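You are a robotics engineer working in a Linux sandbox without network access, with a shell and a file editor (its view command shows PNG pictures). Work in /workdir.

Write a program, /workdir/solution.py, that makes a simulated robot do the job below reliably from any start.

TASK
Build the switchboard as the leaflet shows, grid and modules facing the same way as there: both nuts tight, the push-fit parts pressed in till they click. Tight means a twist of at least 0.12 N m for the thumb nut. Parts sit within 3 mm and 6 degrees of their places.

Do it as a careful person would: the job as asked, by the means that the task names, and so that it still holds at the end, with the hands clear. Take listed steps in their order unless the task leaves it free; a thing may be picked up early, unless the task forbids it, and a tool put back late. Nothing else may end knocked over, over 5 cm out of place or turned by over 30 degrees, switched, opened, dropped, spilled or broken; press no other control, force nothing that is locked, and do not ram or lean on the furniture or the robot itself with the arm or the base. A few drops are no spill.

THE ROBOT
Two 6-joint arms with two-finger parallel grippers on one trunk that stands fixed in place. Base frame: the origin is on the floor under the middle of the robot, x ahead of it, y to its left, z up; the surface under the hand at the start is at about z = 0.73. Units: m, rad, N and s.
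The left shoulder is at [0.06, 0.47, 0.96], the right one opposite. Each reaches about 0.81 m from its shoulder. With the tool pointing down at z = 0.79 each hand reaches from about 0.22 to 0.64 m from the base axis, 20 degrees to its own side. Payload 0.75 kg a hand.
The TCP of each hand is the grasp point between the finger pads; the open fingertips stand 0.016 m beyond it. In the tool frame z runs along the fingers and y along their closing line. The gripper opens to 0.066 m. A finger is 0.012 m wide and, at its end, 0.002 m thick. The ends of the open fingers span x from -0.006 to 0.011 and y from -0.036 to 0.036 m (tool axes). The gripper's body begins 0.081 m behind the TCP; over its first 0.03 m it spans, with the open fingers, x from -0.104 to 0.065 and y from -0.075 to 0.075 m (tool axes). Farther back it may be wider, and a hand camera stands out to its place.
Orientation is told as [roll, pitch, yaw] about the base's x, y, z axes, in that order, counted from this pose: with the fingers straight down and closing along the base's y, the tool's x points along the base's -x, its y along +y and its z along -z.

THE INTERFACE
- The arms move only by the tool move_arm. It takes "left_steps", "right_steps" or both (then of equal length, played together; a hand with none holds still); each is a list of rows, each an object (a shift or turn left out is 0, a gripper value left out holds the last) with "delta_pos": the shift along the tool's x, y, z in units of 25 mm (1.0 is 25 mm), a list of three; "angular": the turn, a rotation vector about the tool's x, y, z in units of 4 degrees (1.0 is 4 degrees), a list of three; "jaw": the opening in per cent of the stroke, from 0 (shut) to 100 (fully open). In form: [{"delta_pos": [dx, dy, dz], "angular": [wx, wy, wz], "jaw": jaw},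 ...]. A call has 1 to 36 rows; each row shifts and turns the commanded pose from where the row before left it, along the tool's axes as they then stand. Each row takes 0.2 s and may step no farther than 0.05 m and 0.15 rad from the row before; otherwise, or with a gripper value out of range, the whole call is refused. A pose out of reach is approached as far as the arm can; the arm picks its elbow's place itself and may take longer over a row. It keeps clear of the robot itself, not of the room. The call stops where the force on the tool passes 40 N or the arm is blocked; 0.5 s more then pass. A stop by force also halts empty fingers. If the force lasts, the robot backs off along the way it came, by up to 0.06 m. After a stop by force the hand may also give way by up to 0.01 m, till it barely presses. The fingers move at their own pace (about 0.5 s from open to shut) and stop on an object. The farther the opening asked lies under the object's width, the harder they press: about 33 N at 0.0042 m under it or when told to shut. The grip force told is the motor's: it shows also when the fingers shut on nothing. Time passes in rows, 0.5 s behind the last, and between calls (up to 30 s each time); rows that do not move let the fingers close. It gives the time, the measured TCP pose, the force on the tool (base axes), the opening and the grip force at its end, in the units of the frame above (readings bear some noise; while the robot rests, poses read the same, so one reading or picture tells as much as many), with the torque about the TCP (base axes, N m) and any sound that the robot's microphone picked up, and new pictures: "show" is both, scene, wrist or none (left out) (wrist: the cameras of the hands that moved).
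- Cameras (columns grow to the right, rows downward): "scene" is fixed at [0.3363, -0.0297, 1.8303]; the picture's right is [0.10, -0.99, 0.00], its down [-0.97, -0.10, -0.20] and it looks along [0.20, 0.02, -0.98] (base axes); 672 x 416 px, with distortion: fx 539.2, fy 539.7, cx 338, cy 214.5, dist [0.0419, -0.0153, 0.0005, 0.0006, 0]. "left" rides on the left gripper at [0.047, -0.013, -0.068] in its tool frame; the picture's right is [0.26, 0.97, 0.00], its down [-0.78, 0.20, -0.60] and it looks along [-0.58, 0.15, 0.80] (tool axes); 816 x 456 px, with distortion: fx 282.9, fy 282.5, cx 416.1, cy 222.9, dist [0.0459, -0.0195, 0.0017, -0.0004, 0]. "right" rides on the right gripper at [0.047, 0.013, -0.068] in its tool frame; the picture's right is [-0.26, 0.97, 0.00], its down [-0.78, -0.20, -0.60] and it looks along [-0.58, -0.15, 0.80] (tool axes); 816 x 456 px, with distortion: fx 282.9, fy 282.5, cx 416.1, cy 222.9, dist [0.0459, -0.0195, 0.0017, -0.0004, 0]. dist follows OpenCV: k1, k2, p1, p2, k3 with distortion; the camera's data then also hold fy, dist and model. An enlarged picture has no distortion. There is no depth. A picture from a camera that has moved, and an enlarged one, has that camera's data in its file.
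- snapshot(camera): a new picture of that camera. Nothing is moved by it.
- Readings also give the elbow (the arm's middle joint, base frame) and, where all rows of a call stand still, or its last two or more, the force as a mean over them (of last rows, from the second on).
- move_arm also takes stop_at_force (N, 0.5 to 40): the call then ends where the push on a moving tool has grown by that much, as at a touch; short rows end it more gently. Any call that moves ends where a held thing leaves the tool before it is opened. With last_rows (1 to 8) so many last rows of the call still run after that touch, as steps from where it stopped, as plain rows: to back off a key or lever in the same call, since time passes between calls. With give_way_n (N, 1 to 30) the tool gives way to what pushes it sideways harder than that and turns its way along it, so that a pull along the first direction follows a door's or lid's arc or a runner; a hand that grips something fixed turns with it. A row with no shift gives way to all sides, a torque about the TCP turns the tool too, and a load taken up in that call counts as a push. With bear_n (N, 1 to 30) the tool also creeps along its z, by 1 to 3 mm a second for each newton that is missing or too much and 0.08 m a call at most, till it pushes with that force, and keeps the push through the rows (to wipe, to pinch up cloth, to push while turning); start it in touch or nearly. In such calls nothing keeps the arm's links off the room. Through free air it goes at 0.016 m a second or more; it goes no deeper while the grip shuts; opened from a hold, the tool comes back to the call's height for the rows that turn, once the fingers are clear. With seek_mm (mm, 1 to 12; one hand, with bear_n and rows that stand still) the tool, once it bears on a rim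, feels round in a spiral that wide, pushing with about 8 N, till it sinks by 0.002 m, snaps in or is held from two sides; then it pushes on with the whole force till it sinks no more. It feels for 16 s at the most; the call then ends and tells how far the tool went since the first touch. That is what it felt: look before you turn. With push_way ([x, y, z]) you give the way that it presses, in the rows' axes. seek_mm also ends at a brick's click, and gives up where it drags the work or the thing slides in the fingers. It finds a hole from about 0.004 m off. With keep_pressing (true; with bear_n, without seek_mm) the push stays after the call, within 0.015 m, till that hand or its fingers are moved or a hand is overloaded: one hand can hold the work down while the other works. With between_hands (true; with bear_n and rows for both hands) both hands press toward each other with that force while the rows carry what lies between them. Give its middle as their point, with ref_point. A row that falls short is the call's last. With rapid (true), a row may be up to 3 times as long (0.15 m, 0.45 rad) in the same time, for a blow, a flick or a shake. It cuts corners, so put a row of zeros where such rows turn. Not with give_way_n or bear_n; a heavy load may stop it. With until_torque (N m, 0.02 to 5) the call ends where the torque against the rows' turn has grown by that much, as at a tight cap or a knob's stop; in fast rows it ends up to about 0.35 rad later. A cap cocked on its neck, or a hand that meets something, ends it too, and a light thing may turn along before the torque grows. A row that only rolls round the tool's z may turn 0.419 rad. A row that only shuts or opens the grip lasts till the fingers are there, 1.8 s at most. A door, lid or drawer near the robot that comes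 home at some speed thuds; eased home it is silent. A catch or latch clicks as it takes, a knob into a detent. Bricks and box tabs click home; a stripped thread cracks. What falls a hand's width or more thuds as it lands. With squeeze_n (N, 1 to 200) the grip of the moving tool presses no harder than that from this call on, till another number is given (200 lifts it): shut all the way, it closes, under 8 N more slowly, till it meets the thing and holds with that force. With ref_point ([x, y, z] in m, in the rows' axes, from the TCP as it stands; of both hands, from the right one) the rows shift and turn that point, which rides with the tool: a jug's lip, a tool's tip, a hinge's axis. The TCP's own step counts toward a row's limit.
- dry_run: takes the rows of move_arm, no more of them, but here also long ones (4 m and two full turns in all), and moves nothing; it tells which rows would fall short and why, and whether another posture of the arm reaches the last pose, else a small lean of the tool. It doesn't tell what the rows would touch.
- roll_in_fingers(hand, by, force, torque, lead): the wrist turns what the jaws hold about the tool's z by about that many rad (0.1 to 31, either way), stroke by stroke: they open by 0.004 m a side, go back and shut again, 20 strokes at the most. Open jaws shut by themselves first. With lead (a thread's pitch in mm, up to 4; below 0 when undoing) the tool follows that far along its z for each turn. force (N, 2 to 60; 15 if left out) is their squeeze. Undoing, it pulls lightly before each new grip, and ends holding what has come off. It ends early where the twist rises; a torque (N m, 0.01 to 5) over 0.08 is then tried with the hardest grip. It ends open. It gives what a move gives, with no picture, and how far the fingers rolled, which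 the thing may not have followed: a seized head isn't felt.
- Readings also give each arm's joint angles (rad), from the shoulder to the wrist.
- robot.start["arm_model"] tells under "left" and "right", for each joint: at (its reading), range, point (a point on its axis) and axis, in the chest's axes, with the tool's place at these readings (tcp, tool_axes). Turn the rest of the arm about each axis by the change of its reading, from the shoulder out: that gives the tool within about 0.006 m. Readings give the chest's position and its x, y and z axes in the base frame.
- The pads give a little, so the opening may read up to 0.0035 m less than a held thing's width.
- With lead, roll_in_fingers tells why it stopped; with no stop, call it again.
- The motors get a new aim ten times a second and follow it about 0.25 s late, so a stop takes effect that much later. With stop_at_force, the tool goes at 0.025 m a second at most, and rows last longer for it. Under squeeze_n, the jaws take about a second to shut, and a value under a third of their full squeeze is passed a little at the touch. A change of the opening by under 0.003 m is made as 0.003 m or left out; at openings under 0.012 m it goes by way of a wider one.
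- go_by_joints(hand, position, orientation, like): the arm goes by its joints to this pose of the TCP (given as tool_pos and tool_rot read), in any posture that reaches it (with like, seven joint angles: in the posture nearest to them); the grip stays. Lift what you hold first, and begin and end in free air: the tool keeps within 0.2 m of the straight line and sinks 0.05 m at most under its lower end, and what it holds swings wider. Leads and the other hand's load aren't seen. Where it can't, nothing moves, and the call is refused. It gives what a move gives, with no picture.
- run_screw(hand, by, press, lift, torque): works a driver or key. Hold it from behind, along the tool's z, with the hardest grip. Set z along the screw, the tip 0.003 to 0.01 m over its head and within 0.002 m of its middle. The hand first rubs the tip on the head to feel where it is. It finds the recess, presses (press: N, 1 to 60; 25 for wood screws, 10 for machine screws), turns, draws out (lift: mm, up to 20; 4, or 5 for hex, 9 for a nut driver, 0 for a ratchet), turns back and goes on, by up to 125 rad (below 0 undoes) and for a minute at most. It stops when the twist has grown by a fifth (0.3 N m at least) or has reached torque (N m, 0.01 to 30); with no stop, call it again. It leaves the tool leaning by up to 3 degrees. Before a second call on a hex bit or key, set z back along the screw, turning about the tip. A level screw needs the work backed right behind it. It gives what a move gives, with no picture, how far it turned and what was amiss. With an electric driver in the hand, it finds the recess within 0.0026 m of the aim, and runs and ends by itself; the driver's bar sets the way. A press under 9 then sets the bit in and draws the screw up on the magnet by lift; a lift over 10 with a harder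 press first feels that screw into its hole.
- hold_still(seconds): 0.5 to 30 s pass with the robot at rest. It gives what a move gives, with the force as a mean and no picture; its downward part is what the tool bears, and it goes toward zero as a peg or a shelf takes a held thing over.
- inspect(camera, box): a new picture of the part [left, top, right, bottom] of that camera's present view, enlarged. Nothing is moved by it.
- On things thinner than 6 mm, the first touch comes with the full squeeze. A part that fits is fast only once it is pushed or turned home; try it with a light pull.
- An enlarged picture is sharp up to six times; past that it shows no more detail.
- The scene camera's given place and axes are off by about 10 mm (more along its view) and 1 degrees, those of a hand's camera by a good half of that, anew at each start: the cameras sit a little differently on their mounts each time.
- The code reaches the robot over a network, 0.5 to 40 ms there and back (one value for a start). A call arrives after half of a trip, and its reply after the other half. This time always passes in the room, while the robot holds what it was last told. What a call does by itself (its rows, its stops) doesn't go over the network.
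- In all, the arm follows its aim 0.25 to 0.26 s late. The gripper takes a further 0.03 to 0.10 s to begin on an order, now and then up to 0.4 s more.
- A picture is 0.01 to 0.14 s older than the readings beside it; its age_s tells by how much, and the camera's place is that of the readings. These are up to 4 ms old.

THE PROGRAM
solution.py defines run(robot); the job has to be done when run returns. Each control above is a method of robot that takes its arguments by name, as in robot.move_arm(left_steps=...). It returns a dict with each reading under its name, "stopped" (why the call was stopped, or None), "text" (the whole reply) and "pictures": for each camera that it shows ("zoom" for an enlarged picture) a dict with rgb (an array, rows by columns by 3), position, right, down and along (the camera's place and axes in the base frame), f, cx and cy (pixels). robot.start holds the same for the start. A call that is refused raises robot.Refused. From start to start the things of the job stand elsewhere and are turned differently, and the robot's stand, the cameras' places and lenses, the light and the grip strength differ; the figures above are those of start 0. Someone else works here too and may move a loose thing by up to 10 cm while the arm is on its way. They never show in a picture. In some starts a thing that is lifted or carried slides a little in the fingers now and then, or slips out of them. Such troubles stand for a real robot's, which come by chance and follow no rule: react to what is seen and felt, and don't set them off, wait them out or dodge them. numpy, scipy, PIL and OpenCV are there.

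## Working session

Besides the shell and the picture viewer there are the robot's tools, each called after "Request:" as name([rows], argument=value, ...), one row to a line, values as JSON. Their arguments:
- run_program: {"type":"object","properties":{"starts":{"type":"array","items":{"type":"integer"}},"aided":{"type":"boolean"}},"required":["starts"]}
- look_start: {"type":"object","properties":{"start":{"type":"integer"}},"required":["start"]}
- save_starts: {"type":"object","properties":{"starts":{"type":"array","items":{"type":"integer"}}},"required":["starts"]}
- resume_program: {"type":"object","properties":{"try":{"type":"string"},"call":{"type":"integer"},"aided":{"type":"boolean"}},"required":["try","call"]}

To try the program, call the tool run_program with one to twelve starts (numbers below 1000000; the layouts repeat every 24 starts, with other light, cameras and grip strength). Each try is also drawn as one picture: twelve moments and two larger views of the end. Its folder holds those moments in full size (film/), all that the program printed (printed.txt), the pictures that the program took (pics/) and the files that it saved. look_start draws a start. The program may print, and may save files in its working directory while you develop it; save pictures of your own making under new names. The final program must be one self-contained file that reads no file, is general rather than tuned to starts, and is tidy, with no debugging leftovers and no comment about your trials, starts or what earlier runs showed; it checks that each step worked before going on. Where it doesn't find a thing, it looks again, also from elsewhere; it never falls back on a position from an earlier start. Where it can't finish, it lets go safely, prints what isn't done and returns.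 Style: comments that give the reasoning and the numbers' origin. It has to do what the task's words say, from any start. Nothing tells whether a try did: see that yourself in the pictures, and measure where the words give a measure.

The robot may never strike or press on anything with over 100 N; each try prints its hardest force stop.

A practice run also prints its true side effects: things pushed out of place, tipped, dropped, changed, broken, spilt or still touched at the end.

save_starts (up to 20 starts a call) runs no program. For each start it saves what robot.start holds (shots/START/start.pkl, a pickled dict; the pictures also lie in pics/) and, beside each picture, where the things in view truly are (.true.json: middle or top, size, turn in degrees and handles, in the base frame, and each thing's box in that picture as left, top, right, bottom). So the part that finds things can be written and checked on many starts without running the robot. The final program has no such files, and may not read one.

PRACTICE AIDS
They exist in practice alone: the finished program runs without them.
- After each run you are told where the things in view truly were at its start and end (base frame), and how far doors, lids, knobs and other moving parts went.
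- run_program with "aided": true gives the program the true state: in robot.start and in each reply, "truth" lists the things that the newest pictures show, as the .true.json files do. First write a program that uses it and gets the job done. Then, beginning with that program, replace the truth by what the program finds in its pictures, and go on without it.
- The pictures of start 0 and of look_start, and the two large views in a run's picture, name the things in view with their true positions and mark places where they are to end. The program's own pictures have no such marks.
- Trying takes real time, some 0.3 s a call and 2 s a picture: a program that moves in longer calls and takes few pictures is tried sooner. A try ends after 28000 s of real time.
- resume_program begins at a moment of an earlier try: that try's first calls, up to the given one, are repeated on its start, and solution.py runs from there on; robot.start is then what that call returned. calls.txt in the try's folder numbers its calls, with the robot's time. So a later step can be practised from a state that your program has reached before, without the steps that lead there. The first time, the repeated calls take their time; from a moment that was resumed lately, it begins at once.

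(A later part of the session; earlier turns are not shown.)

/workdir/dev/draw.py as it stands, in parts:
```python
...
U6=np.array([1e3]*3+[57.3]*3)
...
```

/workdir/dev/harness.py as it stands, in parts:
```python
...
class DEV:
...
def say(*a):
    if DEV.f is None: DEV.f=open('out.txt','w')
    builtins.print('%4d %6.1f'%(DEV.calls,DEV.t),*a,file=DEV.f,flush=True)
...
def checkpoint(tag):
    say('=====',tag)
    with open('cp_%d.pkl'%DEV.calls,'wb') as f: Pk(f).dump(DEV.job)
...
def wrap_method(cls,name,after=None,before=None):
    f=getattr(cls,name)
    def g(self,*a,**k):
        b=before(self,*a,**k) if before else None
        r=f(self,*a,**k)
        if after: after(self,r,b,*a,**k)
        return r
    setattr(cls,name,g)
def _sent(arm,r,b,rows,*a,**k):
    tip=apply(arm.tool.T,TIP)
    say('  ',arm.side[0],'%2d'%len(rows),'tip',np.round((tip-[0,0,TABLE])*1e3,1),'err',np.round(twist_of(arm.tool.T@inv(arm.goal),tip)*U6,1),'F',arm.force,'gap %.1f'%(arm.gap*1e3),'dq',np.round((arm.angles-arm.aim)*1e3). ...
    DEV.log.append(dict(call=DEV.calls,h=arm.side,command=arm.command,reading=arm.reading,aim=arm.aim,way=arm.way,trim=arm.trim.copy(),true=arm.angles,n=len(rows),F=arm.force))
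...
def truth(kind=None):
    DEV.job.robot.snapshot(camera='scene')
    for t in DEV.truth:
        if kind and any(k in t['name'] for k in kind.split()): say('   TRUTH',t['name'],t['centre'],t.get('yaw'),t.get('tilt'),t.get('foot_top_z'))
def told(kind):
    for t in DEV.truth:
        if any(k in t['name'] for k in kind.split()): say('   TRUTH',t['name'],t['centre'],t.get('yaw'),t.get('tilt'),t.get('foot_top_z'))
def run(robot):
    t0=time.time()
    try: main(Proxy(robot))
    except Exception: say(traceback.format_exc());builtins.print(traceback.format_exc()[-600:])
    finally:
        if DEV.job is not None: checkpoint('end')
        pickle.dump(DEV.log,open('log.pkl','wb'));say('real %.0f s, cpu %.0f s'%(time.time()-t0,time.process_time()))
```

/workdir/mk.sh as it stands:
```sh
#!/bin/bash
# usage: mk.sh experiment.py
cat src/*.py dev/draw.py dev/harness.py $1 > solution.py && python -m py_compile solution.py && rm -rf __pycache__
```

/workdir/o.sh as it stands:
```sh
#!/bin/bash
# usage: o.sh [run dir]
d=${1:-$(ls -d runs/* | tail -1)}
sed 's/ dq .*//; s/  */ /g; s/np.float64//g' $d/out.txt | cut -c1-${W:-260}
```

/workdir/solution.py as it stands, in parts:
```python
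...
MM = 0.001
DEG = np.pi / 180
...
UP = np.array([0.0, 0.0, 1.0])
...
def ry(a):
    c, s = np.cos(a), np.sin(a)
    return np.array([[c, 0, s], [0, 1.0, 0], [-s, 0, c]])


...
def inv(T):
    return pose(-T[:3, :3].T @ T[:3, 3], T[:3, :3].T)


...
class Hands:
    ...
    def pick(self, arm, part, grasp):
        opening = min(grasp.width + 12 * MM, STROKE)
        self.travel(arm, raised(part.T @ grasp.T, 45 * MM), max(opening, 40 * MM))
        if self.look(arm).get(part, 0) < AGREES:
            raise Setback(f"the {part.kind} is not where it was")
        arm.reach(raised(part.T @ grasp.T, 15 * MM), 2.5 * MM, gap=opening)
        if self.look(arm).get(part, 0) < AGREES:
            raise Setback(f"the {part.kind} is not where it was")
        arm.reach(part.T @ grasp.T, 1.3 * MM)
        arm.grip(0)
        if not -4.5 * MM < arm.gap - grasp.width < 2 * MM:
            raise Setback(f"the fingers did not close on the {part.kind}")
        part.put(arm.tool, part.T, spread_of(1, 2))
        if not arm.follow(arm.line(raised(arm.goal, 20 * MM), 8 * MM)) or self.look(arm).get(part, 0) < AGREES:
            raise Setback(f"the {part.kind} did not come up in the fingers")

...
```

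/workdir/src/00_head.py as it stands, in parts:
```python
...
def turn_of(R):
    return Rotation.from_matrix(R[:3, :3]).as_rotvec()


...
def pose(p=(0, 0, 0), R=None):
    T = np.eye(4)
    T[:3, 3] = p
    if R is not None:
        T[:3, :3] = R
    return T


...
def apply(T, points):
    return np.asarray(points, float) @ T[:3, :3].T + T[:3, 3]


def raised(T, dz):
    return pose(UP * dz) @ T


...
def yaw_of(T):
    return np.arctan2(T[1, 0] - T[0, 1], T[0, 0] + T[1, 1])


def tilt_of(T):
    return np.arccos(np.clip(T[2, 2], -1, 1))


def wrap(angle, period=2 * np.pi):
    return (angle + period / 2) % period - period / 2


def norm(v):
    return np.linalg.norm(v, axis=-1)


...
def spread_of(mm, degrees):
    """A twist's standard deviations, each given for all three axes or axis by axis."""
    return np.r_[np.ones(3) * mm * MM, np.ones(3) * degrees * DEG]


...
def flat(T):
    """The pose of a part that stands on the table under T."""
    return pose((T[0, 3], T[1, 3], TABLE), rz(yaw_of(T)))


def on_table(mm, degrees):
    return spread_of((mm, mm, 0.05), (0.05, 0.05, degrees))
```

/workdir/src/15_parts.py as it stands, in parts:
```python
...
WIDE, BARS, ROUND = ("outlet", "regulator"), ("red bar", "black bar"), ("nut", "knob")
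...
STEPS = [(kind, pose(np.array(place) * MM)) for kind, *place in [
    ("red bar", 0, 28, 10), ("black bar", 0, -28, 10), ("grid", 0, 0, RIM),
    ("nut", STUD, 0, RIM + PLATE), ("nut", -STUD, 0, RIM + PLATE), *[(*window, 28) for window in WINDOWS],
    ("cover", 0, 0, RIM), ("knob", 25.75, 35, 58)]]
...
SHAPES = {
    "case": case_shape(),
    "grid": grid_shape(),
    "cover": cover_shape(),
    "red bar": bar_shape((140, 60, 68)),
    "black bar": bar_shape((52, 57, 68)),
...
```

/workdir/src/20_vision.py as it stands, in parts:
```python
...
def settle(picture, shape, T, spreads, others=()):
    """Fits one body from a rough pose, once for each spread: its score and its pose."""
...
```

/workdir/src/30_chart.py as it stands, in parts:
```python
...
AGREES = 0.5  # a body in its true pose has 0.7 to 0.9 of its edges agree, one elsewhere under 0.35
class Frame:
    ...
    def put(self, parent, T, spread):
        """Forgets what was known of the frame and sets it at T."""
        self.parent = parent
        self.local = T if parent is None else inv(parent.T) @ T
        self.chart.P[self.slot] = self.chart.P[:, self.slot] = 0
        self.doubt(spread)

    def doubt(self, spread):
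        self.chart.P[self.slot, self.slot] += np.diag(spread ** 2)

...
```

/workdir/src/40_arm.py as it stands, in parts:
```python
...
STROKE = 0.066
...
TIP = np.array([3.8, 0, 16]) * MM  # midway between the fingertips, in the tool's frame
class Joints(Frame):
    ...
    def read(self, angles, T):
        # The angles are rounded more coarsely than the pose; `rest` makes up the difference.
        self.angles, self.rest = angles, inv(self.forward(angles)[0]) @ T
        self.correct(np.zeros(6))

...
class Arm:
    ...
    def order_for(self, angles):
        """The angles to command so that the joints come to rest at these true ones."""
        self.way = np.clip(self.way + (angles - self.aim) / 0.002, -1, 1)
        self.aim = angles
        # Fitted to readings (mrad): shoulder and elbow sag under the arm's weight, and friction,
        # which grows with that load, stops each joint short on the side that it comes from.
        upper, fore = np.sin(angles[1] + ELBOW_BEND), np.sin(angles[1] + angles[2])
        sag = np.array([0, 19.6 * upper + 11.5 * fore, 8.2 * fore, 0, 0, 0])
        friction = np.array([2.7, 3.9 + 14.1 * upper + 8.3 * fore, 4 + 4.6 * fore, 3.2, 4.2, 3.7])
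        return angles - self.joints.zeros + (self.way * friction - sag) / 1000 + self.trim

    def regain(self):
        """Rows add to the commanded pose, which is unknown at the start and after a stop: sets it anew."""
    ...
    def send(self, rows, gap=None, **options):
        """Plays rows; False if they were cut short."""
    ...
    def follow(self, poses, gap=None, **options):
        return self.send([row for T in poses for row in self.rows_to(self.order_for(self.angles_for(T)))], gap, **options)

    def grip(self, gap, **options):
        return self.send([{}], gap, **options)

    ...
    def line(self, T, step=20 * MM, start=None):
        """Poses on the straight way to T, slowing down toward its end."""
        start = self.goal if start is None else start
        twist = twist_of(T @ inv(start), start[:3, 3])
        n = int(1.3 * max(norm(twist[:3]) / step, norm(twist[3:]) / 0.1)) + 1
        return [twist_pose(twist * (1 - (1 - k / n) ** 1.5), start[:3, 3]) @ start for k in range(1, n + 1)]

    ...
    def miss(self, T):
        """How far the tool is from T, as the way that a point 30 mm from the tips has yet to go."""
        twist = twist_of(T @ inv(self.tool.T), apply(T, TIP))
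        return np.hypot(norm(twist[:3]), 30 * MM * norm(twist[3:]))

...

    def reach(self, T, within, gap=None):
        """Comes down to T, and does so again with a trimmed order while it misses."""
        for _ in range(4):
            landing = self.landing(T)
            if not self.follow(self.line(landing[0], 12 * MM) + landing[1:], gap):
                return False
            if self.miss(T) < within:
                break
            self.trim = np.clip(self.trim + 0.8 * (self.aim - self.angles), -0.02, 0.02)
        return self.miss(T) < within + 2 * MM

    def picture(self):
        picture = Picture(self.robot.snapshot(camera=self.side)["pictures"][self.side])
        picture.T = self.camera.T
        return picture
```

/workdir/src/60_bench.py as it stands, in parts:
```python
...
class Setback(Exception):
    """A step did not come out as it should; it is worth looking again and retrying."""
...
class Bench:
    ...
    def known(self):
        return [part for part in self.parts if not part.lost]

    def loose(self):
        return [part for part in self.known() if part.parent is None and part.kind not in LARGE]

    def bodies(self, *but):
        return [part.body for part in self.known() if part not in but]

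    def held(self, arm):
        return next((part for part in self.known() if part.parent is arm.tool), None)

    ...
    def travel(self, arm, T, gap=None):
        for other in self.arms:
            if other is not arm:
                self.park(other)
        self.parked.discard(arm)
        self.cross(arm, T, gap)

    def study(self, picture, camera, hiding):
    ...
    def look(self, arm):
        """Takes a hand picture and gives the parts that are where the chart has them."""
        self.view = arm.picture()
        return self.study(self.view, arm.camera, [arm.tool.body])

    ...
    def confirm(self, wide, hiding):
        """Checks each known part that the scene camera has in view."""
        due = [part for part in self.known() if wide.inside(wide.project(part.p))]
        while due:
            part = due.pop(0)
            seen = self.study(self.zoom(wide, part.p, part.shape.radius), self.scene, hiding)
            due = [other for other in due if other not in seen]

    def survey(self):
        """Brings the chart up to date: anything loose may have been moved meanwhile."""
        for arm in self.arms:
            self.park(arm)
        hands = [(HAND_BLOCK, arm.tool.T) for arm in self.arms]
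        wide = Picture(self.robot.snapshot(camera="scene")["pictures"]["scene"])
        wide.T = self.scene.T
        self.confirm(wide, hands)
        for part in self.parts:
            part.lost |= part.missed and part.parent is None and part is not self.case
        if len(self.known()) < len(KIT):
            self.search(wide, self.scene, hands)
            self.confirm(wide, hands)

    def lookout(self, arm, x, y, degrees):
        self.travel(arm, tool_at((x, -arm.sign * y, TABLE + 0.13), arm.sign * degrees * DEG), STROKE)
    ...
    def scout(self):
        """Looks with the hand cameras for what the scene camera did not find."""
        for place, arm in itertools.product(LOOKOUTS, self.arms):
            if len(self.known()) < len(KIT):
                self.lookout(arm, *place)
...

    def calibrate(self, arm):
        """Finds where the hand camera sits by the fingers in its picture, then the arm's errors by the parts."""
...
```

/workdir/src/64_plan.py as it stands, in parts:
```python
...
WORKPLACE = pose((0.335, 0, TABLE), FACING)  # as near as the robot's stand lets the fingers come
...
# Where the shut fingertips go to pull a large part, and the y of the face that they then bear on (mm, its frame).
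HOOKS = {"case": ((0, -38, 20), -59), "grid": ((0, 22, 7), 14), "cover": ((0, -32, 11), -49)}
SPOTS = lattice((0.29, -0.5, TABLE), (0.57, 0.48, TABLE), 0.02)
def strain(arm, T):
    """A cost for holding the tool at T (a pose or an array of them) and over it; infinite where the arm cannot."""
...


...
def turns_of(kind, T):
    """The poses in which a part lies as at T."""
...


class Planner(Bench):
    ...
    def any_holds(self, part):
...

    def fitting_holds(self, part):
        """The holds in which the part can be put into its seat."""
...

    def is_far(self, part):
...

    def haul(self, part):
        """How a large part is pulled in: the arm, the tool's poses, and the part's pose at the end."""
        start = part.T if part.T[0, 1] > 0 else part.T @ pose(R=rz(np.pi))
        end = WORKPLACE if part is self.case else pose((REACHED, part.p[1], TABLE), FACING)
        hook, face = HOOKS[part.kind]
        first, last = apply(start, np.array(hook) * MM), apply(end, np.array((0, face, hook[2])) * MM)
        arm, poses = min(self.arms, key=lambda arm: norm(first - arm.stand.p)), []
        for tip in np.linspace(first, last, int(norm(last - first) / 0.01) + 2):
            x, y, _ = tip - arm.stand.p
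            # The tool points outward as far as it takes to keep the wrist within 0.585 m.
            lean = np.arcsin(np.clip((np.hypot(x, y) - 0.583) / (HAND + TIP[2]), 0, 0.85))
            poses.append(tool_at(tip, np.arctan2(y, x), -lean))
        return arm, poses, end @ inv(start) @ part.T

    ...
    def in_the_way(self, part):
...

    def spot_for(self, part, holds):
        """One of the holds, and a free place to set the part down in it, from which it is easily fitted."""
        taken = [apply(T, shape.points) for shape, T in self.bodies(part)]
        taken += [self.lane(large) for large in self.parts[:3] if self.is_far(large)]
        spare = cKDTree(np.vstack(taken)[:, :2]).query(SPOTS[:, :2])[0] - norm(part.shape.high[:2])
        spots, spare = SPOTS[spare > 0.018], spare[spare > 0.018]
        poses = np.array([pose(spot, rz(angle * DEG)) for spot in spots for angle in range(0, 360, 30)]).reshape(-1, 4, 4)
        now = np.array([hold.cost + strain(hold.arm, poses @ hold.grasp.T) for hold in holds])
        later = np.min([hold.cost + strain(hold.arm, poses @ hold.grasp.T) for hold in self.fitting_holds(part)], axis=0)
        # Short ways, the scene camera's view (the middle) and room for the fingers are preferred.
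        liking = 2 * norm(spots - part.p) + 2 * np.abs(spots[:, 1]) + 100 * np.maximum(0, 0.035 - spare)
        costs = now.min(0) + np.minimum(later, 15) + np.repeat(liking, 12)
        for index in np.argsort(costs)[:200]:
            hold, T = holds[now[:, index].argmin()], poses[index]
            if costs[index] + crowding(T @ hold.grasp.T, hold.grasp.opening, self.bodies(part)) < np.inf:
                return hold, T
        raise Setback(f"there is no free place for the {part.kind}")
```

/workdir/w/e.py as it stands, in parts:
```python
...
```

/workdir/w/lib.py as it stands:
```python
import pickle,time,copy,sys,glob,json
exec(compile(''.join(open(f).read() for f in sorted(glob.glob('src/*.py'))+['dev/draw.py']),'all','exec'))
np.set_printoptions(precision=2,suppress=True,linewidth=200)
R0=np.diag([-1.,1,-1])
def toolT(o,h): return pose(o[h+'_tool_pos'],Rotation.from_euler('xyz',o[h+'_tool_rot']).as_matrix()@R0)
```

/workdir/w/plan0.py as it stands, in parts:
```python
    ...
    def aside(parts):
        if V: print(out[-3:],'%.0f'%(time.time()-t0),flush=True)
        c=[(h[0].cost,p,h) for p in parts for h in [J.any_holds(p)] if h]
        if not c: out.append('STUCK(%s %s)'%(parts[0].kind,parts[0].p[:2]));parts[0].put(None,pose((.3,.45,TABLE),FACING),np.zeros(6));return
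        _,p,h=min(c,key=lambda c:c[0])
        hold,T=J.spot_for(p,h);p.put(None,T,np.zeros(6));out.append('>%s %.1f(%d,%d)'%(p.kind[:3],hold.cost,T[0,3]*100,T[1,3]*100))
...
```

```bash
cd /workdir && python - <<'EOF'
s=open('src/40_arm.py').read()
s=s.replace('''        self.aim = angles
''','''        self.aim, self.zeros_then, self.landed = angles, self.joints.zeros, False
''')
a=s.index('    def reach(');b=s.index('    def picture')
s=s[:a]+'''    def land(self, T, gap=None):
        """Comes down to T, trimming the order by what the joints missed in the landing just before."""
        if self.landed:
            short = self.aim - self.zeros_then - (self.angles - self.joints.zeros)
            self.trim = np.clip(self.trim + 0.7 * short, -0.02, 0.02)
        landing = self.landing(T)
        self.landed = self.follow(self.line(landing[0], 12 * MM) + landing[1:], gap)
        return self.landed

    def reach(self, T, within, gap=None):
        for _ in range(4):
            if not self.land(T, gap) or self.miss(T) < within:
                break
        return self.miss(T) < within + 2 * MM

    def shove(self, way, rows=1, **options):
        """Shifts the commanded pose; in contact this presses, by about 2 N for each mm."""
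        step = self.command[:3, :3].T @ way / rows
        self.command, self.landed = pose(way) @ self.command, False
        return self.send([{"delta_pos": (step / 0.025).tolist()}] * rows, **options)

'''+s[b:]
open('src/40_arm.py','w').write(s)
s=open('src/60_bench.py').read()
s=s.replace('''        self.confirm(wide, hands)
        for part in self.parts:
''','''        self.confirm(wide, hands)
        # The case carries other parts, so it is followed from where it was and not searched for by itself.
        for mm in 10, 30:
            if self.case.missed:
                self.case.doubt(on_table(mm, mm / 3))
                self.confirm(wide, hands)
        for part in self.parts:
''')
open('src/60_bench.py','w').write(s)
s=open('src/64_plan.py').read()
s=s.replace('(np.hypot(x, y) - 0.583)','(np.hypot(x, y) - 0.578)').replace('"grid": ((0, 22, 7), 14)','"grid": ((0, 25, 7.5), 14)')
open('src/64_plan.py','w').write(s)
EOF
cat > src/68_hands.py <<'EOF'
# --------------------------------------------------------------------------------------
# Handling: picking parts up, setting them down, and pulling the large ones nearer.
# --------------------------------------------------------------------------------------

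class Hands(Planner):
    def expect(self, arm, part):
        if part not in self.look(arm):
            part.missed = True
            raise Setback(f"the {part.kind} is not where it was")

    def regard(self, arm, part):
        """Measures how the part sits in the fingers; it may have slid between them, or out."""
        part.doubt(spread_of(0.7, 1.5))
        if arm.gap > self.gripped - 3 * MM:
            if part in self.look(arm):
                return
            pads, others = arm.tool.T @ pose(TIP), self.bodies(part) + [arm.tool.body]
            starts = [pads @ pose((x * MM, 0, z * MM), ry(angle * DEG)) @ inv(pads) @ part.T
                      for x in (-4, 0, 4) for z in (-3, 1, 5) for angle in (-20, -10, 0, 10, 20)]
            score, T = max((settle(self.view, part.shape, T, [spread_of(1.5, 4), spread_of(0.7, 1.5)], others)
                            for T in starts), key=lambda fit: fit[0])
            if score > AGREES:
                part.put(arm.tool, T, spread_of(0.7, 1.5))
                if part in self.study(self.view, arm.camera, [arm.tool.body]):
                    return
        raise Setback(f"the {part.kind} is not in the fingers as it should be")

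    def pick(self, part, hold):
        _, arm, grasp = hold
        # Wide open, the fingers hide less of the part.
        self.travel(arm, raised(part.T @ grasp.T, 45 * MM), max(grasp.opening, 40 * MM))
        self.expect(arm, part)
        arm.reach(raised(part.T @ grasp.T, 15 * MM), 2 * MM, grasp.opening)
        self.expect(arm, part)
        if not arm.reach(part.T @ grasp.T, 1.3 * MM):
            raise Setback(f"the fingers did not get round the {part.kind}")
        arm.grip(0)
        # The pads give by up to 3.5 mm.
        if not -4.5 * MM < arm.gap - grasp.width < 2 * MM:
            arm.grip(grasp.opening)
            raise Setback(f"the fingers did not close on the {part.kind}")
        self.gripped = arm.gap
        # The closing fingers centre the part between them.
        T = part.T
        T = pose(-arm.tool.T[:3, 1] * apply(inv(arm.tool.T), T[:3, 3])[1]) @ T
        part.put(arm.tool, T, spread_of(1, 2))
        arm.follow(arm.line(raised(arm.goal, 20 * MM), 8 * MM))
        self.regard(arm, part)

    def let_go(self, arm, by=10 * MM):
        """Opens the fingers by so much and lifts them clear."""
        arm.grip(arm.gap + by)
        arm.follow(arm.line(raised(arm.goal, 40 * MM), 12 * MM))

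    def set_down(self, arm, part, T):
        self.travel(arm, raised(T, 15 * MM) @ inv(part.local))
        self.regard(arm, part)
        arm.reach(raised(T, 0.5 * MM) @ inv(part.local), 2 * MM)
        part.put(None, flat(part.T), on_table(1.5, 3))
        self.let_go(arm)
        self.look(arm)

    def move_aside(self, parts):
        """Moves the easiest of these parts to a free place, or a neighbour that keeps the fingers from them."""
        neighbours = [other for other in self.loose() if min(norm(other.p - part.p) for part in parts) < 0.08]
        for group in parts, neighbours:
            options = [(holds, part) for part in group for holds in [self.any_holds(part)] if holds]
            if options:
                holds, part = min(options, key=lambda option: option[0][0].cost)
                hold, T = self.spot_for(part, holds)
                self.pick(part, hold)
                return self.set_down(hold.arm, part, T)
        raise Setback(f"the {parts[0].kind} cannot be gripped where it lies")

    def pull_in(self, part):
        arm, poses, _ = self.haul(part)
        self.travel(arm, raised(poses[0], 50 * MM), STROKE)
        self.expect(arm, part)
        arm, poses, end = self.haul(part, arm)
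        if not (arm.reach(raised(poses[0], 25 * MM), 3 * MM, gap=0) and arm.reach(poses[0], 2 * MM)):
            raise Setback(f"the fingers did not get behind the edge of the {part.kind}")
        arm.follow(poses)
        # The tool trails its command under the pull; it must not catch up as it lifts off.
        trail = (arm.tool.p - poses[-1][:3, 3]) * (1, 1, 0)
        arm.regain()
        part.put(None, pose(trail) @ end, on_table(10, 6))
        back = pose((12 * MM, 0, 0)) @ arm.goal
        arm.follow(arm.line(back, 6 * MM) + arm.line(raised(back, 0.08), start=back))
        arm.grip(STROKE)
        self.expect(arm, part)


EOF
python - <<'EOF'
s=open('/workdir/src/64_plan.py').read()
s=s.replace("def haul(self, part):","def haul(self, part, arm=None):").replace("arm, poses = min(self.arms, key=lambda arm: norm(first - arm.stand.p)), []","arm, poses = arm or min(self.arms, key=lambda arm: norm(first - arm.stand.p)), []")
open('/workdir/src/64_plan.py','w').write(s)
EOF
sed -i "s/^        if not c:\$/        if not c:\n            if V and kind=='nut': print([(round(h.cost,1),h.arm.side) for p in ps for h in J.holds(p,J.fitting_holds(p))[:2]],[(round(h.cost,1),h.arm.side) for h in J.fitting_holds(ps[0])[::6]])/" w/plan0.py;  V=1 OMP_NUM_THREADS=1 timeout 15 python w/plan0.py 16 | head -12
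```

```text
[] 0
['>red 0.9(28,18)'] 0
['PULL case 0.06', 'reL6', 'blR0'] 1
['reL6', 'blR0', '>swi 0.1(37,26)'] 1
['blR0', '>swi 0.1(37,26)', '>swi 0.3(31,18)'] 2
['>swi 0.1(37,26)', '>swi 0.3(31,18)', '>swi 0.4(42,34)'] 2
[] [(np.float64(0.0), 'left'), (np.float64(0.0), 'left')]
['PULL grid -0.01', 'grL6', 'nuR0'] 3
[] [(np.float64(0.0), 'left'), (np.float64(0.0), 'left')]
['grL6', 'nuR0', '>nut 0.0(44,-14)'] 3
[] [(np.float64(0.0), 'left'), (np.float64(0.0), 'left')]
['nuR0', '>nut 0.0(44,-14)', '>nut 0.0(44,-14)'] 4Traceback (most recent call last):
  File "/workdir/w/plan0.py", line 31, in <module>
    aside(ps)
    ~~~~~^^^^
  File "/workdir/w/plan0.py", line 14, in aside
    if V: print(out[-3:],'%.0f'%(time.time()-t0),flush=True)
          ~~~~~^^^^^^^^^^^^^^^^^^^^^^^^^^^^^^^^^^^^^^^^^^^^^
BrokenPipeError: [Errno 32] Broken pipe
Exception ignored on flushing sys.stdout:
BrokenPipeError: [Errno 32] Broken pipe
```

```bash
cd /workdir && python - <<'EOF'
s=open('src/64_plan.py').read()
s=s.replace('''        costs = now.min(0) +''','''        # Just beyond the case both arms can work, so that place is kept for handing parts over.
        liking += 4 * (norm(spots - WORKPLACE[:3, 3] - (0.125, 0.02, 0)) < 0.12)
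        costs = now.min(0) +''')
open('src/64_plan.py','w').write(s)
s=open('dev/harness.py').read()
s=s.replace("    say('  ',arm.side[0]","    if DEV.loud: say('  ',arm.side[0]").replace("npic=0","npic=0;loud=True")
s=s.replace("def run(robot):\n    t0","""def _announce(name):
    def before(self,*a,**k):
        d=lambda x: '%s@(%d,%d)'%(x.kind,*(x.p[:2]*1e3)) if isinstance(x,Part) else x.side if isinstance(x,Arm) else '%s c%.1f lean%d w%d'%(x.arm.side,x.cost,round(180-tilt_of(x.grasp.T)/DEG),x.grasp.width*1e3) if isinstance(x,Hold) else str(np.round(x[:3,3]*1e3)) if isinstance(x,np.ndarray) and x.shape==(4,4) else ''
        say('##',name,*map(d,a))
    return before
for _n in 'pick set_down pull_in survey calibrate'.split(): wrap_method(Hands,_n,None,_announce(_n))
wrap_method(Hands,'search',lambda s,r,b,*a:say('## search',b,'still lost',[p.kind for p in s.parts if p.lost]),lambda s,*a:[p.kind for p in s.parts if p.lost])
def rel(J,part,seat):
    D=inv(J.case.T@seat)@part.T;say('   REL',np.round(np.r_[D[:3,3],turn_of(D)]*U6,1))
def audit(J):
    TR=[(short(t['name']),t) for t in DEV.truth if short(t['name']) in SHAPES];out=[]
    for p in J.known():
        c=[(norm(apply(p.T,p.shape.middle)-t['centre']),t) for k,t in TR if k==p.kind]
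        if c:
            e,t=min(c,key=lambda c:c[0]);dy=0 if p.kind in ROUND else wrap(yaw_of(p.T)-t.get('yaw',0)*DEG)/DEG
            if e>.003 or abs(dy)>3: out.append('%s %.0fmm %.0fdeg'%(p.kind,e*1e3,dy))
    say('   AUDIT',out)
def run(robot):
    t0""")
open('dev/harness.py','w').write(s)
EOF
cat > dev/e2.py <<'EOF'
def begin(robot):
    J=DEV.job=Hands(robot);J.to_do=list(STEPS)
    J.survey()
    for a in J.arms: J.calibrate(a)
    J.scout();J.survey();truth();audit(J)
    return J
def near(J,part):
    for i in range(12):
        if not J.is_far(part): break
        checkpoint('near '+part.kind)
        try:
            if J.in_the_way(part): J.move_aside(J.in_the_way(part))
            else: J.pull_in(part)
        except Setback as e:
            say('SETBACK',e)
            if any(J.held(a) for a in J.arms): raise
        J.survey();J.scout();truth();audit(J)
def fetch(J):
    kind,seat=J.to_do[0]
    ps=[p for p in J.known() if p.kind==kind and p.parent is None]
    if kind in LARGE: near(J,ps[0])
    for i in range(5):
        checkpoint('fetch '+kind)
        c=[(h[0].cost,p,h[0]) for p in ps for h in [J.holds(p,J.fitting_holds(p))] if h and h[0].cost<5]
        try:
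            if c:
                _,p,h=min(c,key=lambda c:c[0]);J.pick(p,h)
                seat=min(turns_of(kind,seat),key=lambda s:strain(h.arm,J.case.T@s@inv(p.local)))
                return h.arm,p,seat
            J.move_aside(ps)
        except Setback as e:
            say('SETBACK',e)
            if any(J.held(a) for a in J.arms): raise
        J.survey()
def hover(J,a,part,seat,entry,tol=.0005):
    over=lambda dz:raised(J.case.T@seat,dz)@inv(part.local)
    J.travel(a,over(entry+.015));J.regard(a,part)
    for i in range(5):
        a.land(over(entry+.0025));J.look(a);rel(J,part,seat)
        if norm((inv(J.case.T@seat)@part.T)[:2,3])<tol: break
    checkpoint('over '+part.kind)
    return over
def leave(J,a,part,seat):
    a.regain();part.put(J.case,J.case.T@seat,spread_of(1,2));J.case.doubt(on_table(2,1))
    J.let_go(a,.006);a.grip(.05);J.look(a);rel(J,part,seat);told(part.kind.split()[0]+' case');J.to_do.pop(0)
def simple(J,entry):
    a,part,seat=fetch(J)
    over=hover(J,a,part,seat,entry)
    a.follow(a.line(raised(a.goal,-entry-.0025),.003));rel(J,part,seat)
    for i in range(5):
        a.shove(-UP*.004,2);rel(J,part,seat)
        if 'heard' in a.reply['text']: say({k:v for k,v in a.reply.items() if k[:4] not in('left','righ','ches','text','trut','pict')});break
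    leave(J,a,part,seat)
EOF
cat dev/e2.py - > w/e.py <<'EOF'
def main(robot):
    J=begin(robot)
    near(J,J.case)
    simple(J,.0065);simple(J,.0065)
    a,part,seat=fetch(J);hover(J,a,part,seat,.015)
EOF
./mk.sh w/e.py
```

```text
(no output)
```

Request:
run_program(starts=[28,37], aided=true)

```text
start 28: the program ran to its end; ended at 501 s after 516 calls; force stops 0; side effects: bd grid is still touched; picture: runs/017_start28/film.png
truly, at the start (base frame, m): switchboard case middle [0.625, -0.007, 0.755], turned -97.0 degrees; module grid middle [0.703, 0.224, 0.737], turned -92.0 degrees; red terminal bar middle [0.471, 0.031, 0.738], turned -67.0 degrees; black terminal bar middle [0.489, -0.053, 0.738], turned -108.0 degrees; thumb nut middle [0.412, -0.045, 0.735], turned -93.0 degrees; thumb nut middle [0.46, -0.162, 0.735], turned -67.0 degrees; pilot module middle [0.588, -0.263, 0.746], turned -98.0 degrees; switch module middle [0.568, 0.352, 0.747], turned -105.0 degrees; switch module middle [0.499, 0.223, 0.747], turned -64.0 degrees; fan regulator middle [0.554, -0.182, 0.749], turned -81.0 degrees; fuse module middle [0.544, -0.316, 0.746], turned -111.0 degrees; switch module middle [0.567, 0.2, 0.747], turned -116.0 degrees; outlet module middle [0.479, 0.298, 0.745], turned -121.0 degrees; outlet module middle [0.493, 0.138, 0.745], turned -78.0 degrees; switch module middle [0.559, 0.133, 0.747], turned -98.0 degrees; regulator knob middle [0.389, -0.241, 0.737], turned -82.0 degrees
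truly, at the end (base frame, m): switchboard case middle [0.371, 0.002, 0.755], turned -128.0 degrees; module grid middle [0.355, -0.003, 0.791], turned -89.0 degrees; red terminal bar middle [0.384, -0.005, 0.753], turned -90.0 degrees; black terminal bar middle [0.33, 0.006, 0.754], turned -90.0 degrees; thumb nut middle [0.387, -0.155, 0.735], turned -124.0 degrees; thumb nut middle [0.46, -0.162, 0.735], turned -67.0 degrees; pilot module middle [0.588, -0.263, 0.746], turned -98.0 degrees; switch module middle [0.561, 0.387, 0.747], turned -59.0 degrees; switch module middle [0.304, 0.162, 0.747], turned -60.0 degrees; fan regulator middle [0.554, -0.182, 0.749], turned -81.0 degrees; fuse module middle [0.544, -0.316, 0.746], turned -111.0 degrees; switch module middle [0.323, 0.243, 0.747], turned -61.0 degrees; outlet module middle [0.423, 0.284, 0.745], turned -58.0 degrees; outlet module middle [0.403, 0.185, 0.745], turned -29.0 degrees; switch module middle [0.462, 0.365, 0.747], turned -61.0 degrees; regulator knob middle [0.389, -0.241, 0.737], turned -82.0 degrees

start 37: the program ran to its end; ended at 438 s after 366 calls; force stops 0; side effects: bd grid is still touched; picture: runs/017_start37/film.png
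truly, at the start (base frame, m): switchboard case middle [0.624, 0.0, 0.755], turned -100.0 degrees; module grid middle [0.722, 0.231, 0.737], turned -89.0 degrees; red terminal bar middle [0.433, -0.014, 0.738], turned -72.0 degrees; black terminal bar middle [0.508, -0.064, 0.738], turned -89.0 degrees; thumb nut middle [0.463, -0.086, 0.735], turned -71.0 degrees; thumb nut middle [0.412, -0.12, 0.735], turned -94.0 degrees; pilot module middle [0.547, -0.253, 0.746], turned -102.0 degrees; switch module middle [0.615, 0.359, 0.747], turned -86.0 degrees; switch module middle [0.467, 0.262, 0.747], turned -108.0 degrees; fan regulator middle [0.559, -0.174, 0.749], turned -85.0 degrees; fuse module middle [0.512, -0.337, 0.746], turned -82.0 degrees; switch module middle [0.607, 0.226, 0.747], turned -105.0 degrees; outlet module middle [0.385, 0.269, 0.745], turned -105.0 degrees; outlet module middle [0.396, 0.173, 0.745], turned -80.0 degrees; switch module middle [0.488, 0.026, 0.747], turned -97.0 degrees; regulator knob middle [0.368, -0.192, 0.737], turned -91.0 degrees
truly, at the end (base frame, m): switchboard case middle [0.354, 0.003, 0.755], turned -87.0 degrees; module grid middle [0.351, 0.001, 0.79], turned -87.0 degrees; red terminal bar middle [0.382, 0.004, 0.748], turned -87.0 degrees; black terminal bar middle [0.326, 0.001, 0.748], turned -88.0 degrees; thumb nut middle [0.309, -0.161, 0.735], turned -72.0 degrees; thumb nut middle [0.431, -0.16, 0.735], turned -124.0 degrees; pilot module middle [0.547, -0.253, 0.746], turned -102.0 degrees; switch module middle [0.615, 0.359, 0.747], turned -86.0 degrees; switch module middle [0.467, 0.262, 0.747], turned -108.0 degrees; fan regulator middle [0.559, -0.174, 0.749], turned -85.0 degrees;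 fuse module middle [0.512, -0.337, 0.746], turned -82.0 degrees; outlet module middle [0.385, 0.269, 0.745], turned -105.0 degrees; outlet module middle [0.396, 0.173, 0.745], turned -80.0 degrees; switch module middle [0.311, 0.172, 0.747], turned -2.0 degrees; regulator knob middle [0.368, -0.192, 0.737], turned -91.0 degrees; cover plate middle [0.685, -0.278, 0.741], turned -91.0 degrees
```

```bash
cd /workdir && for s in 28 37; do echo "--- $s"; W=150 ./o.sh runs/017_start$s | grep -E "pull_in|search|SETBACK|AUDIT \[.+\]|REL|heard|real|Trace" | uniq -f2 | head -60; done
```

```text
--- 28
 26 8.9 ## search ['case', 'grid', 'cover', 'outlet', 'outlet', 'regulator', 'switch', 'switch', 'switch', 'switch', 'pilot', 'fuse', 'red bar', 'blac
 150 157.5 ## pull_in case@(628,-13)
 156 170.1 SETBACK the fingers did not get behind the edge of the case
 164 174.7 ## pull_in case@(628,-13)
 176 201.5 SETBACK the case is not where it was
 203 226.1 REL [ 1.1 2.1 9.2 0.3 -0.4 0.2]
 205 227.9 REL [-0.7 0.7 8.9 -0.1 0.2 0.2]
 207 229.7 REL [ 1. 0.4 9.2 0.1 -0.3 -0. ]
 209 231.6 REL [ 0.3 -0.4 10.3 0.1 0.1 0.2]
 210 233.2 REL [ 0.4 0.1 6.9 0.2 -0.4 -0. ]
 211 234.2 REL [ 1.4 0.4 6.9 0.3 -0.5 0.1]
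 212 235.1 REL [ 2.6 1.4 7. 0.5 -0.9 0.1]
 213 236.1 REL [ 3.5 2. 6.4 0.7 -1.1 0.1]
 214 237.0 REL [ 4.2 2.4 6.4 0.8 -1.3 0.2]
 215 237.9 REL [ 6. 3.6 6.3 1. -1.7 0.3]
 220 242.2 REL [-0. 0. 0. 0. 0. 0.]
 234 266.4 REL [ 0. -0.1 8.4 -0.5 -0.1 -0.1]
 235 268.0 REL [-1. 0.5 7.7 -0.4 0.2 -0. ]
 236 269.0 REL [-2.1 0.9 7.4 -0.2 0.4 -0. ]
 237 269.9 REL [-3.4 1.4 7.1 -0.1 0.8 0. ]
 238 270.9 REL [-5.1 2.5 7. 0.1 1.2 0.1]
 239 271.8 REL [-7. 3.2 6.5 0.5 1.7 -0. ]
 240 272.8 REL [-7.4 3.4 6.4 0.5 1.8 -0. ]
 245 277.1 REL [ 0. -0. 0. 0. 0. 0.]
 319 337.9 SETBACK the switch is not where it was
 343 341.1 ## search ['switch'] still lost []
 464 439.3 ## pull_in grid@(709,216)
 508 493.8 REL [-1.5 0.8 15.8 -0.1 0.2 0. ]
 510 495.6 REL [ 0.8 -1. 17.1 0. -0. -0. ]
 512 497.4 REL [-1.6 -0.1 15.5 -0.1 0.1 -0. ]
 514 499.3 REL [ 0.2 0.6 18. 0.1 -0.1 0.4]
 516 501.2 REL [ 1.3 1.4 18. -0.1 0.1 0.1]
 516 501.2 real 559 s, cpu 56 s
--- 37
 27 7.5 ## search ['case', 'grid', 'cover', 'outlet', 'outlet', 'regulator', 'switch', 'switch', 'switch', 'switch', 'pilot', 'fuse', 'red bar', 'blac
 127 125.9 SETBACK the switch is not where it was
 202 232.3 AUDIT ['switch 6mm 0deg']
 231 267.2 AUDIT ['switch 7mm 0deg']
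 231 267.2 ## pull_in case@(624,1)
 253 301.7 AUDIT ['switch 7mm 0deg']
 265 318.3 REL [-1. -0.2 7.2 0.4 -0. -0.2]
 267 320.0 REL [-1.1 0.7 8.7 0.3 0.1 -0.3]
 269 321.7 REL [ 0. -0.2 8.3 0.3 0.1 0.2]
 270 323.2 REL [ 0.7 -0.6 3. 0.2 0.3 0.2]
 271 324.1 REL [ 0.1 -0.3 2.8 0.4 0.4 0.1]
 272 325.0 REL [-0.3 0.2 2.6 0.3 0.5 0.2]
 273 325.9 REL [-0.3 0.3 2.5 0.4 0.5 0.2]
 274 326.8 move_arm {} | None | head pan, tilt: [0.159, 1.044] / heard: snap
 274 326.8 REL [0. 0.1 1.6 0.3 0.4 0.2]
 274 326.8 {'stopped': None, 't': 326.8, 'head pan, tilt': [0.159, 1.044], 'heard': 'snap'}
 279 331.0 REL [-0.3 -0. 0.9 0.2 0.2 -0.1]
 291 347.2 REL [ 0. -1.3 7.3 -0.2 -0.2 -0.2]
 293 348.9 REL [ 0.7 0. 7.9 -0.3 -0.3 0.3]
 295 350.8 REL [ 1.2 -1.4 6.2 -0.4 -0. -0.1]
 297 352.5 REL [ 2. -0.4 8.9 -0.1 -0.5 0. ]
 299 354.2 REL [-1.2 0.4 10.4 0.1 0.2 0.1]
 300 355.7 REL [-1.3 0.6 6. 0.1 0.3 0. ]
 301 356.6 REL [-1.2 0.5 5.7 0.1 0.3 0. ]
 302 357.6 REL [-1.2 0.4 5.5 -0.1 0.3 -0.1]
 303 358.5 REL [-1.3 0.5 5.5 -0.1 0.5 -0.1]
 304 359.4 REL [-1.4 0.6 5.1 -0.1 0.5 -0.1]
 305 360.3 move_arm {} | None | head pan, tilt: [0.159, 1.044] / heard: snap
 305 360.3 REL [-2.1 0.7 0.9 -0.2 0.6 -0.1]
 305 360.3 {'stopped': None, 't': 360.3, 'head pan, tilt': [0.159, 1.044], 'heard': 'snap'}
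 310 364.8 REL [-0.4 -0.2 0.5 -0.2 0.3 -0.6]
 332 391.9 AUDIT ['switch 7mm 0deg']
 332 391.9 ## pull_in grid@(722,232)
 348 414.4 AUDIT ['outlet 3mm 0deg', 'switch 3mm -0deg', 'switch 8mm 0deg']
 362 435.0 REL [-2. 0.6 16.1 -0. 0.3 0. ]
 364 436.7 REL [ 1.4 1.3 17.5 0.1 -0.2 0.2]
 366 438.5 REL [ 0.3 0.1 17.7 -0. -0.2 -0.3]
 366 438.5 real 442 s, cpu 31 s
```

```bash
cd /workdir && W=170 ./o.sh runs/017_start28 | awk '$1>=150 && $1<=192' | cut -c1-170; python w/show.py 017_start28 166,176,177 3 .65
```

```text
 150 157.5 AUDIT ['case 8mm -1deg', 'grid 9mm -1deg', 'outlet 9mm -0deg', 'outlet 8mm -1deg', 'regulator 7mm -0deg', 'switch 9mm -1deg', 'switch 9mm -1deg', 'switch 8mm -
 150 157.5 ===== near case
 150 157.5 ## pull_in case@(628,-13)
 151 163.0 move_arm {} | None | head pan, tilt: [-0.195, 0.663]
 151 163.0 r 21 tip [589.7 -7.9 67.8] err [-1. 1.1 -2.1 0. -0.1 -0.1] F [-4. -3. 1.7] gap 65.8
 152 163.0 look [ 0.6 -0.2 -0.2 0. -0. -0.1] cas:69 gri:86 swi:91 swi:90 swi:86 swi:92
 153 164.9 move_arm {} | None | head pan, tilt: [-0.195, 0.663]
 153 164.9 r 6 tip [590.3 -10.5 40.1] err [-0.5 -1.6 -4.8 -0.5 0.3 0.1] F [-0.1 -0.4 1.5] gap 0.0
 154 166.6 move_arm {} | None | head pan, tilt: [-0.195, 0.663]
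 154 166.6 r 6 tip [589.4 -9.7 42.2] err [-1.4 -0.8 -2.7 0.1 0. 0. ] F [-2.9 -4.1 0.9] gap 0.0
 155 168.4 move_arm {} | None | head pan, tilt: [-0.195, 0.663]
 155 168.4 r 6 tip [589.1 -9.4 42.2] err [-1.7 -0.5 -2.7 -0.4 0.3 0.2] F [-5.6 -4.1 1.2] gap 0.0
 156 170.1 move_arm {} | None | head pan, tilt: [-0.195, 0.663]
 156 170.1 r 6 tip [594. -8.2 49.7] err [ 3.2 0.7 4.9 0.4 -0.4 -0.3] F [2.9 1.4 0.4] gap 0.0
 156 170.1 SETBACK the fingers did not get behind the edge of the case
 156 170.1 ## survey
 157 174.7 move_arm {} | None | head pan, tilt: [-0.195, 0.663]
 157 174.7 r 20 tip [ 330.2 -491.5 139.2] err [ 0.3 -1.5 -0.8 -0. -0.1 0.1] F [ 1.8 -0.7 -0.4] gap 0.0
 159 174.7 look [ 0. 0. 0. -0. 0. -0.] cas:78 gri:83 cov:76 reg:95 swi:92 swi:93 nut:87
 160 174.7 look [ 0. 0. 0. -0. 0. -0.] out:93 out:94 swi:91 swi:86 swi:92
 161 174.7 look [-0. 0. 0. -0. 0. -0.] cas:95 cov:90 reg:94 pil:89 fus:87
 162 174.7 look [-0. -0. 0. -0. -0. 0.] out:91 red:86
 163 174.7 look [-0. 0. 0. -0. -0. -0.] bla:92 kno:83 nut:87
 164 174.7 AUDIT ['case 8mm -1deg', 'grid 9mm -1deg', 'outlet 9mm -0deg', 'outlet 8mm -1deg', 'regulator 7mm -0deg', 'switch 9mm -1deg', 'switch 8mm -1deg', 'switch 8mm -
 164 174.7 ===== near case
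 164 174.7 ## pull_in case@(628,-13)
 165 180.4 move_arm {} | None | head pan, tilt: [-0.195, 0.663]
 165 180.4 r 21 tip [589.9 -8.7 66.4] err [-0.8 0.3 -3.4 -0.1 0.2 -0.2] F [-4.1 -3.5 0.8] gap 66.0
 166 180.4 look [ 0.2 0.2 -0. 0. 0. -0.1] cas:68 gri:86 swi:94 swi:91 swi:86 swi:92
 167 182.5 move_arm {} | None | head pan, tilt: [-0.195, 0.663]
 167 182.5 r 7 tip [589.4 -10.2 41.1] err [-1.3 -1.2 -3.8 -0.3 0.3 0.1] F [1.9 1.4 0.1] gap 0.0
 168 184.4 move_arm {} | None | head pan, tilt: [-0.195, 0.663]
 168 184.4 r 6 tip [589.8 -10.7 38.7] err [-1. -1.8 -6.1 -0.4 0.6 -0. ] F [-5.3 -4.7 0.4] gap 0.0
 169 186.1 move_arm {} | None | head pan, tilt: [-0.195, 0.663]
 169 186.1 r 6 tip [591.7 -6.3 48.6] err [ 0.9 2.7 3.7 0.4 -0.5 -0.2] F [0.4 1. 1.7] gap 0.0
 170 187.7 move_arm {} | None | head pan, tilt: [-0.195, 0.663]
 170 187.7 r 5 tip [592.7 -8.2 46.2] err [ 2. 0.7 1.3 -0. -0.3 0.2] F [1. 0.1 0.3] gap 0.0
 171 189.6 move_arm {} | None | head pan, tilt: [-0.195, 0.663]
 171 189.6 r 7 tip [589.6 -8.9 20.7] err [-1.1 0.1 0.9 0.1 0.3 0. ] F [-5.7 -4.2 2.2] gap 0.0
 172 196.8 move_arm {} | None | head pan, tilt: [-0.195, 0.663]
 172 196.8 r 33 tip [299.5 -5.5 33.6] err [22.9 -6.3 14.4 0.9 -2. -1.6] F [11. -1.8 7.3] gap 0.0
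 173 197.6 go_by_joints {'hand': 'right'} | None | head pan, tilt: [-0.195, 0.663]
 174 199.9 move_arm {} | None | head pan, tilt: [-0.195, 0.663]
 174 199.9 r 9 tip [311.5 -5.2 113.8] err [-0. 0.3 0.2 0. 0.1 -0. ] F [ 0.1 -0.2 -1. ] gap 0.0
 175 201.5 move_arm {} | None | head pan, tilt: [-0.195, 0.663]
 175 201.5 r 1 tip [311.4 -4.8 115.6] err [-0.1 0.6 2. 0.2 0. -0. ] F [ 0.9 0.8 -1.2] gap 66.0
 176 201.5 look [-0.1 0.3 0.5 0. -0. 0. ] cas:13 gri:80 out:95 out:94 reg:85 swi:80 swi:90 swi:88 swi:84 nut:78
 176 201.5 SETBACK the case is not where it was
 176 201.5 ## survey
 177 205.8 move_arm {} | None | head pan, tilt: [-0.195, 0.663]
 177 205.8 r 17 tip [ 332.1 -490.9 140.6] err [ 2.1 -0.9 0.6 0.2 0.1 0.2] F [ 3.5 0.9 -0.3] gap 66.0
 179 205.8 look [ 0. 0. 0. -0. 0. 0.] cas:13 out:93 swi:86 swi:93 swi:94 red:89 bla:93 kno:89 nut:86 nut:85
 180 205.8 look [-0. -0. -0. 0. -0. 0.] gri:85 swi:93 swi:97 swi:90 swi:93
 181 205.8 look [ 0. -0. -0. 0. 0. 0.] cov:78 reg:96 pil:91 fus:86
 182 205.8 look [ 0. 0. 0. -0. 0. -0.] out:93 out:94 swi:91 swi:86 swi:93
 183 205.8 look [ 0. 0. 0. -0. 0. -0.] cas:13 out:92 swi:86 swi:93 swi:94 red:89 bla:93 kno:89 nut:86 nut:86
 184 205.8 look [ 0. -0. 0. 0. 0. 0.] gri:86 swi:93 swi:97 swi:90 swi:93
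 185 205.8 look [ 0. -0. -0. 0. 0. 0.] cov:77 reg:96 pil:91 fus:86
 186 205.8 look [ 0. 0. 0. -0. 0. -0.] out:93 out:94 swi:91 swi:86 swi:93
 187 205.8 look [ 0. 0. 0. -0. 0. -0.] cas:14 out:93 swi:86 swi:93 swi:94 red:89 bla:93 kno:89 nut:86 nut:86
 188 205.8 look [ 0. 0. 0. -0. 0. 0.] gri:86 swi:93 swi:97 swi:90 swi:93
 189 205.8 look [ 0. -0. -0. 0. 0. 0.] cov:77 reg:96 pil:91 fus:86
 190 205.8 look [ 0. 0. 0. -0. 0. -0.] out:93 out:94 swi:91 swi:86 swi:93
 191 205.8 AUDIT ['case 15mm 38deg', 'grid 9mm -1deg', 'outlet 9mm -0deg', 'outlet 8mm -1deg', 'regulator 7mm -0deg', 'switch 9mm -1deg', 'switch 8mm -1deg', 'switch 8mm 
 191 205.8 ===== fetch red bar
 191 205.8 ## pick red bar@(310,180) left c0.8 lean12 w12
 192 213.3 move_arm {} | None | head pan, tilt: [-0.195, 0.663]
 192 213.3 l 24 tip [312. 179.4 54.2] err [ 1.8 0.1 0.6 -0.1 -0.2 0.1] F [-0.2 -0.3 1.9] gap 39.8Traceback (most recent call last):
  File "/workdir/w/show.py", line 19, in <module>
    ims=[drawn(run,L[int(c.rstrip('r'))],k,c.endswith('r')) for c in cs]
                   ~^^^^^^^^^^^^^^^^^^^^
KeyError: 177
```

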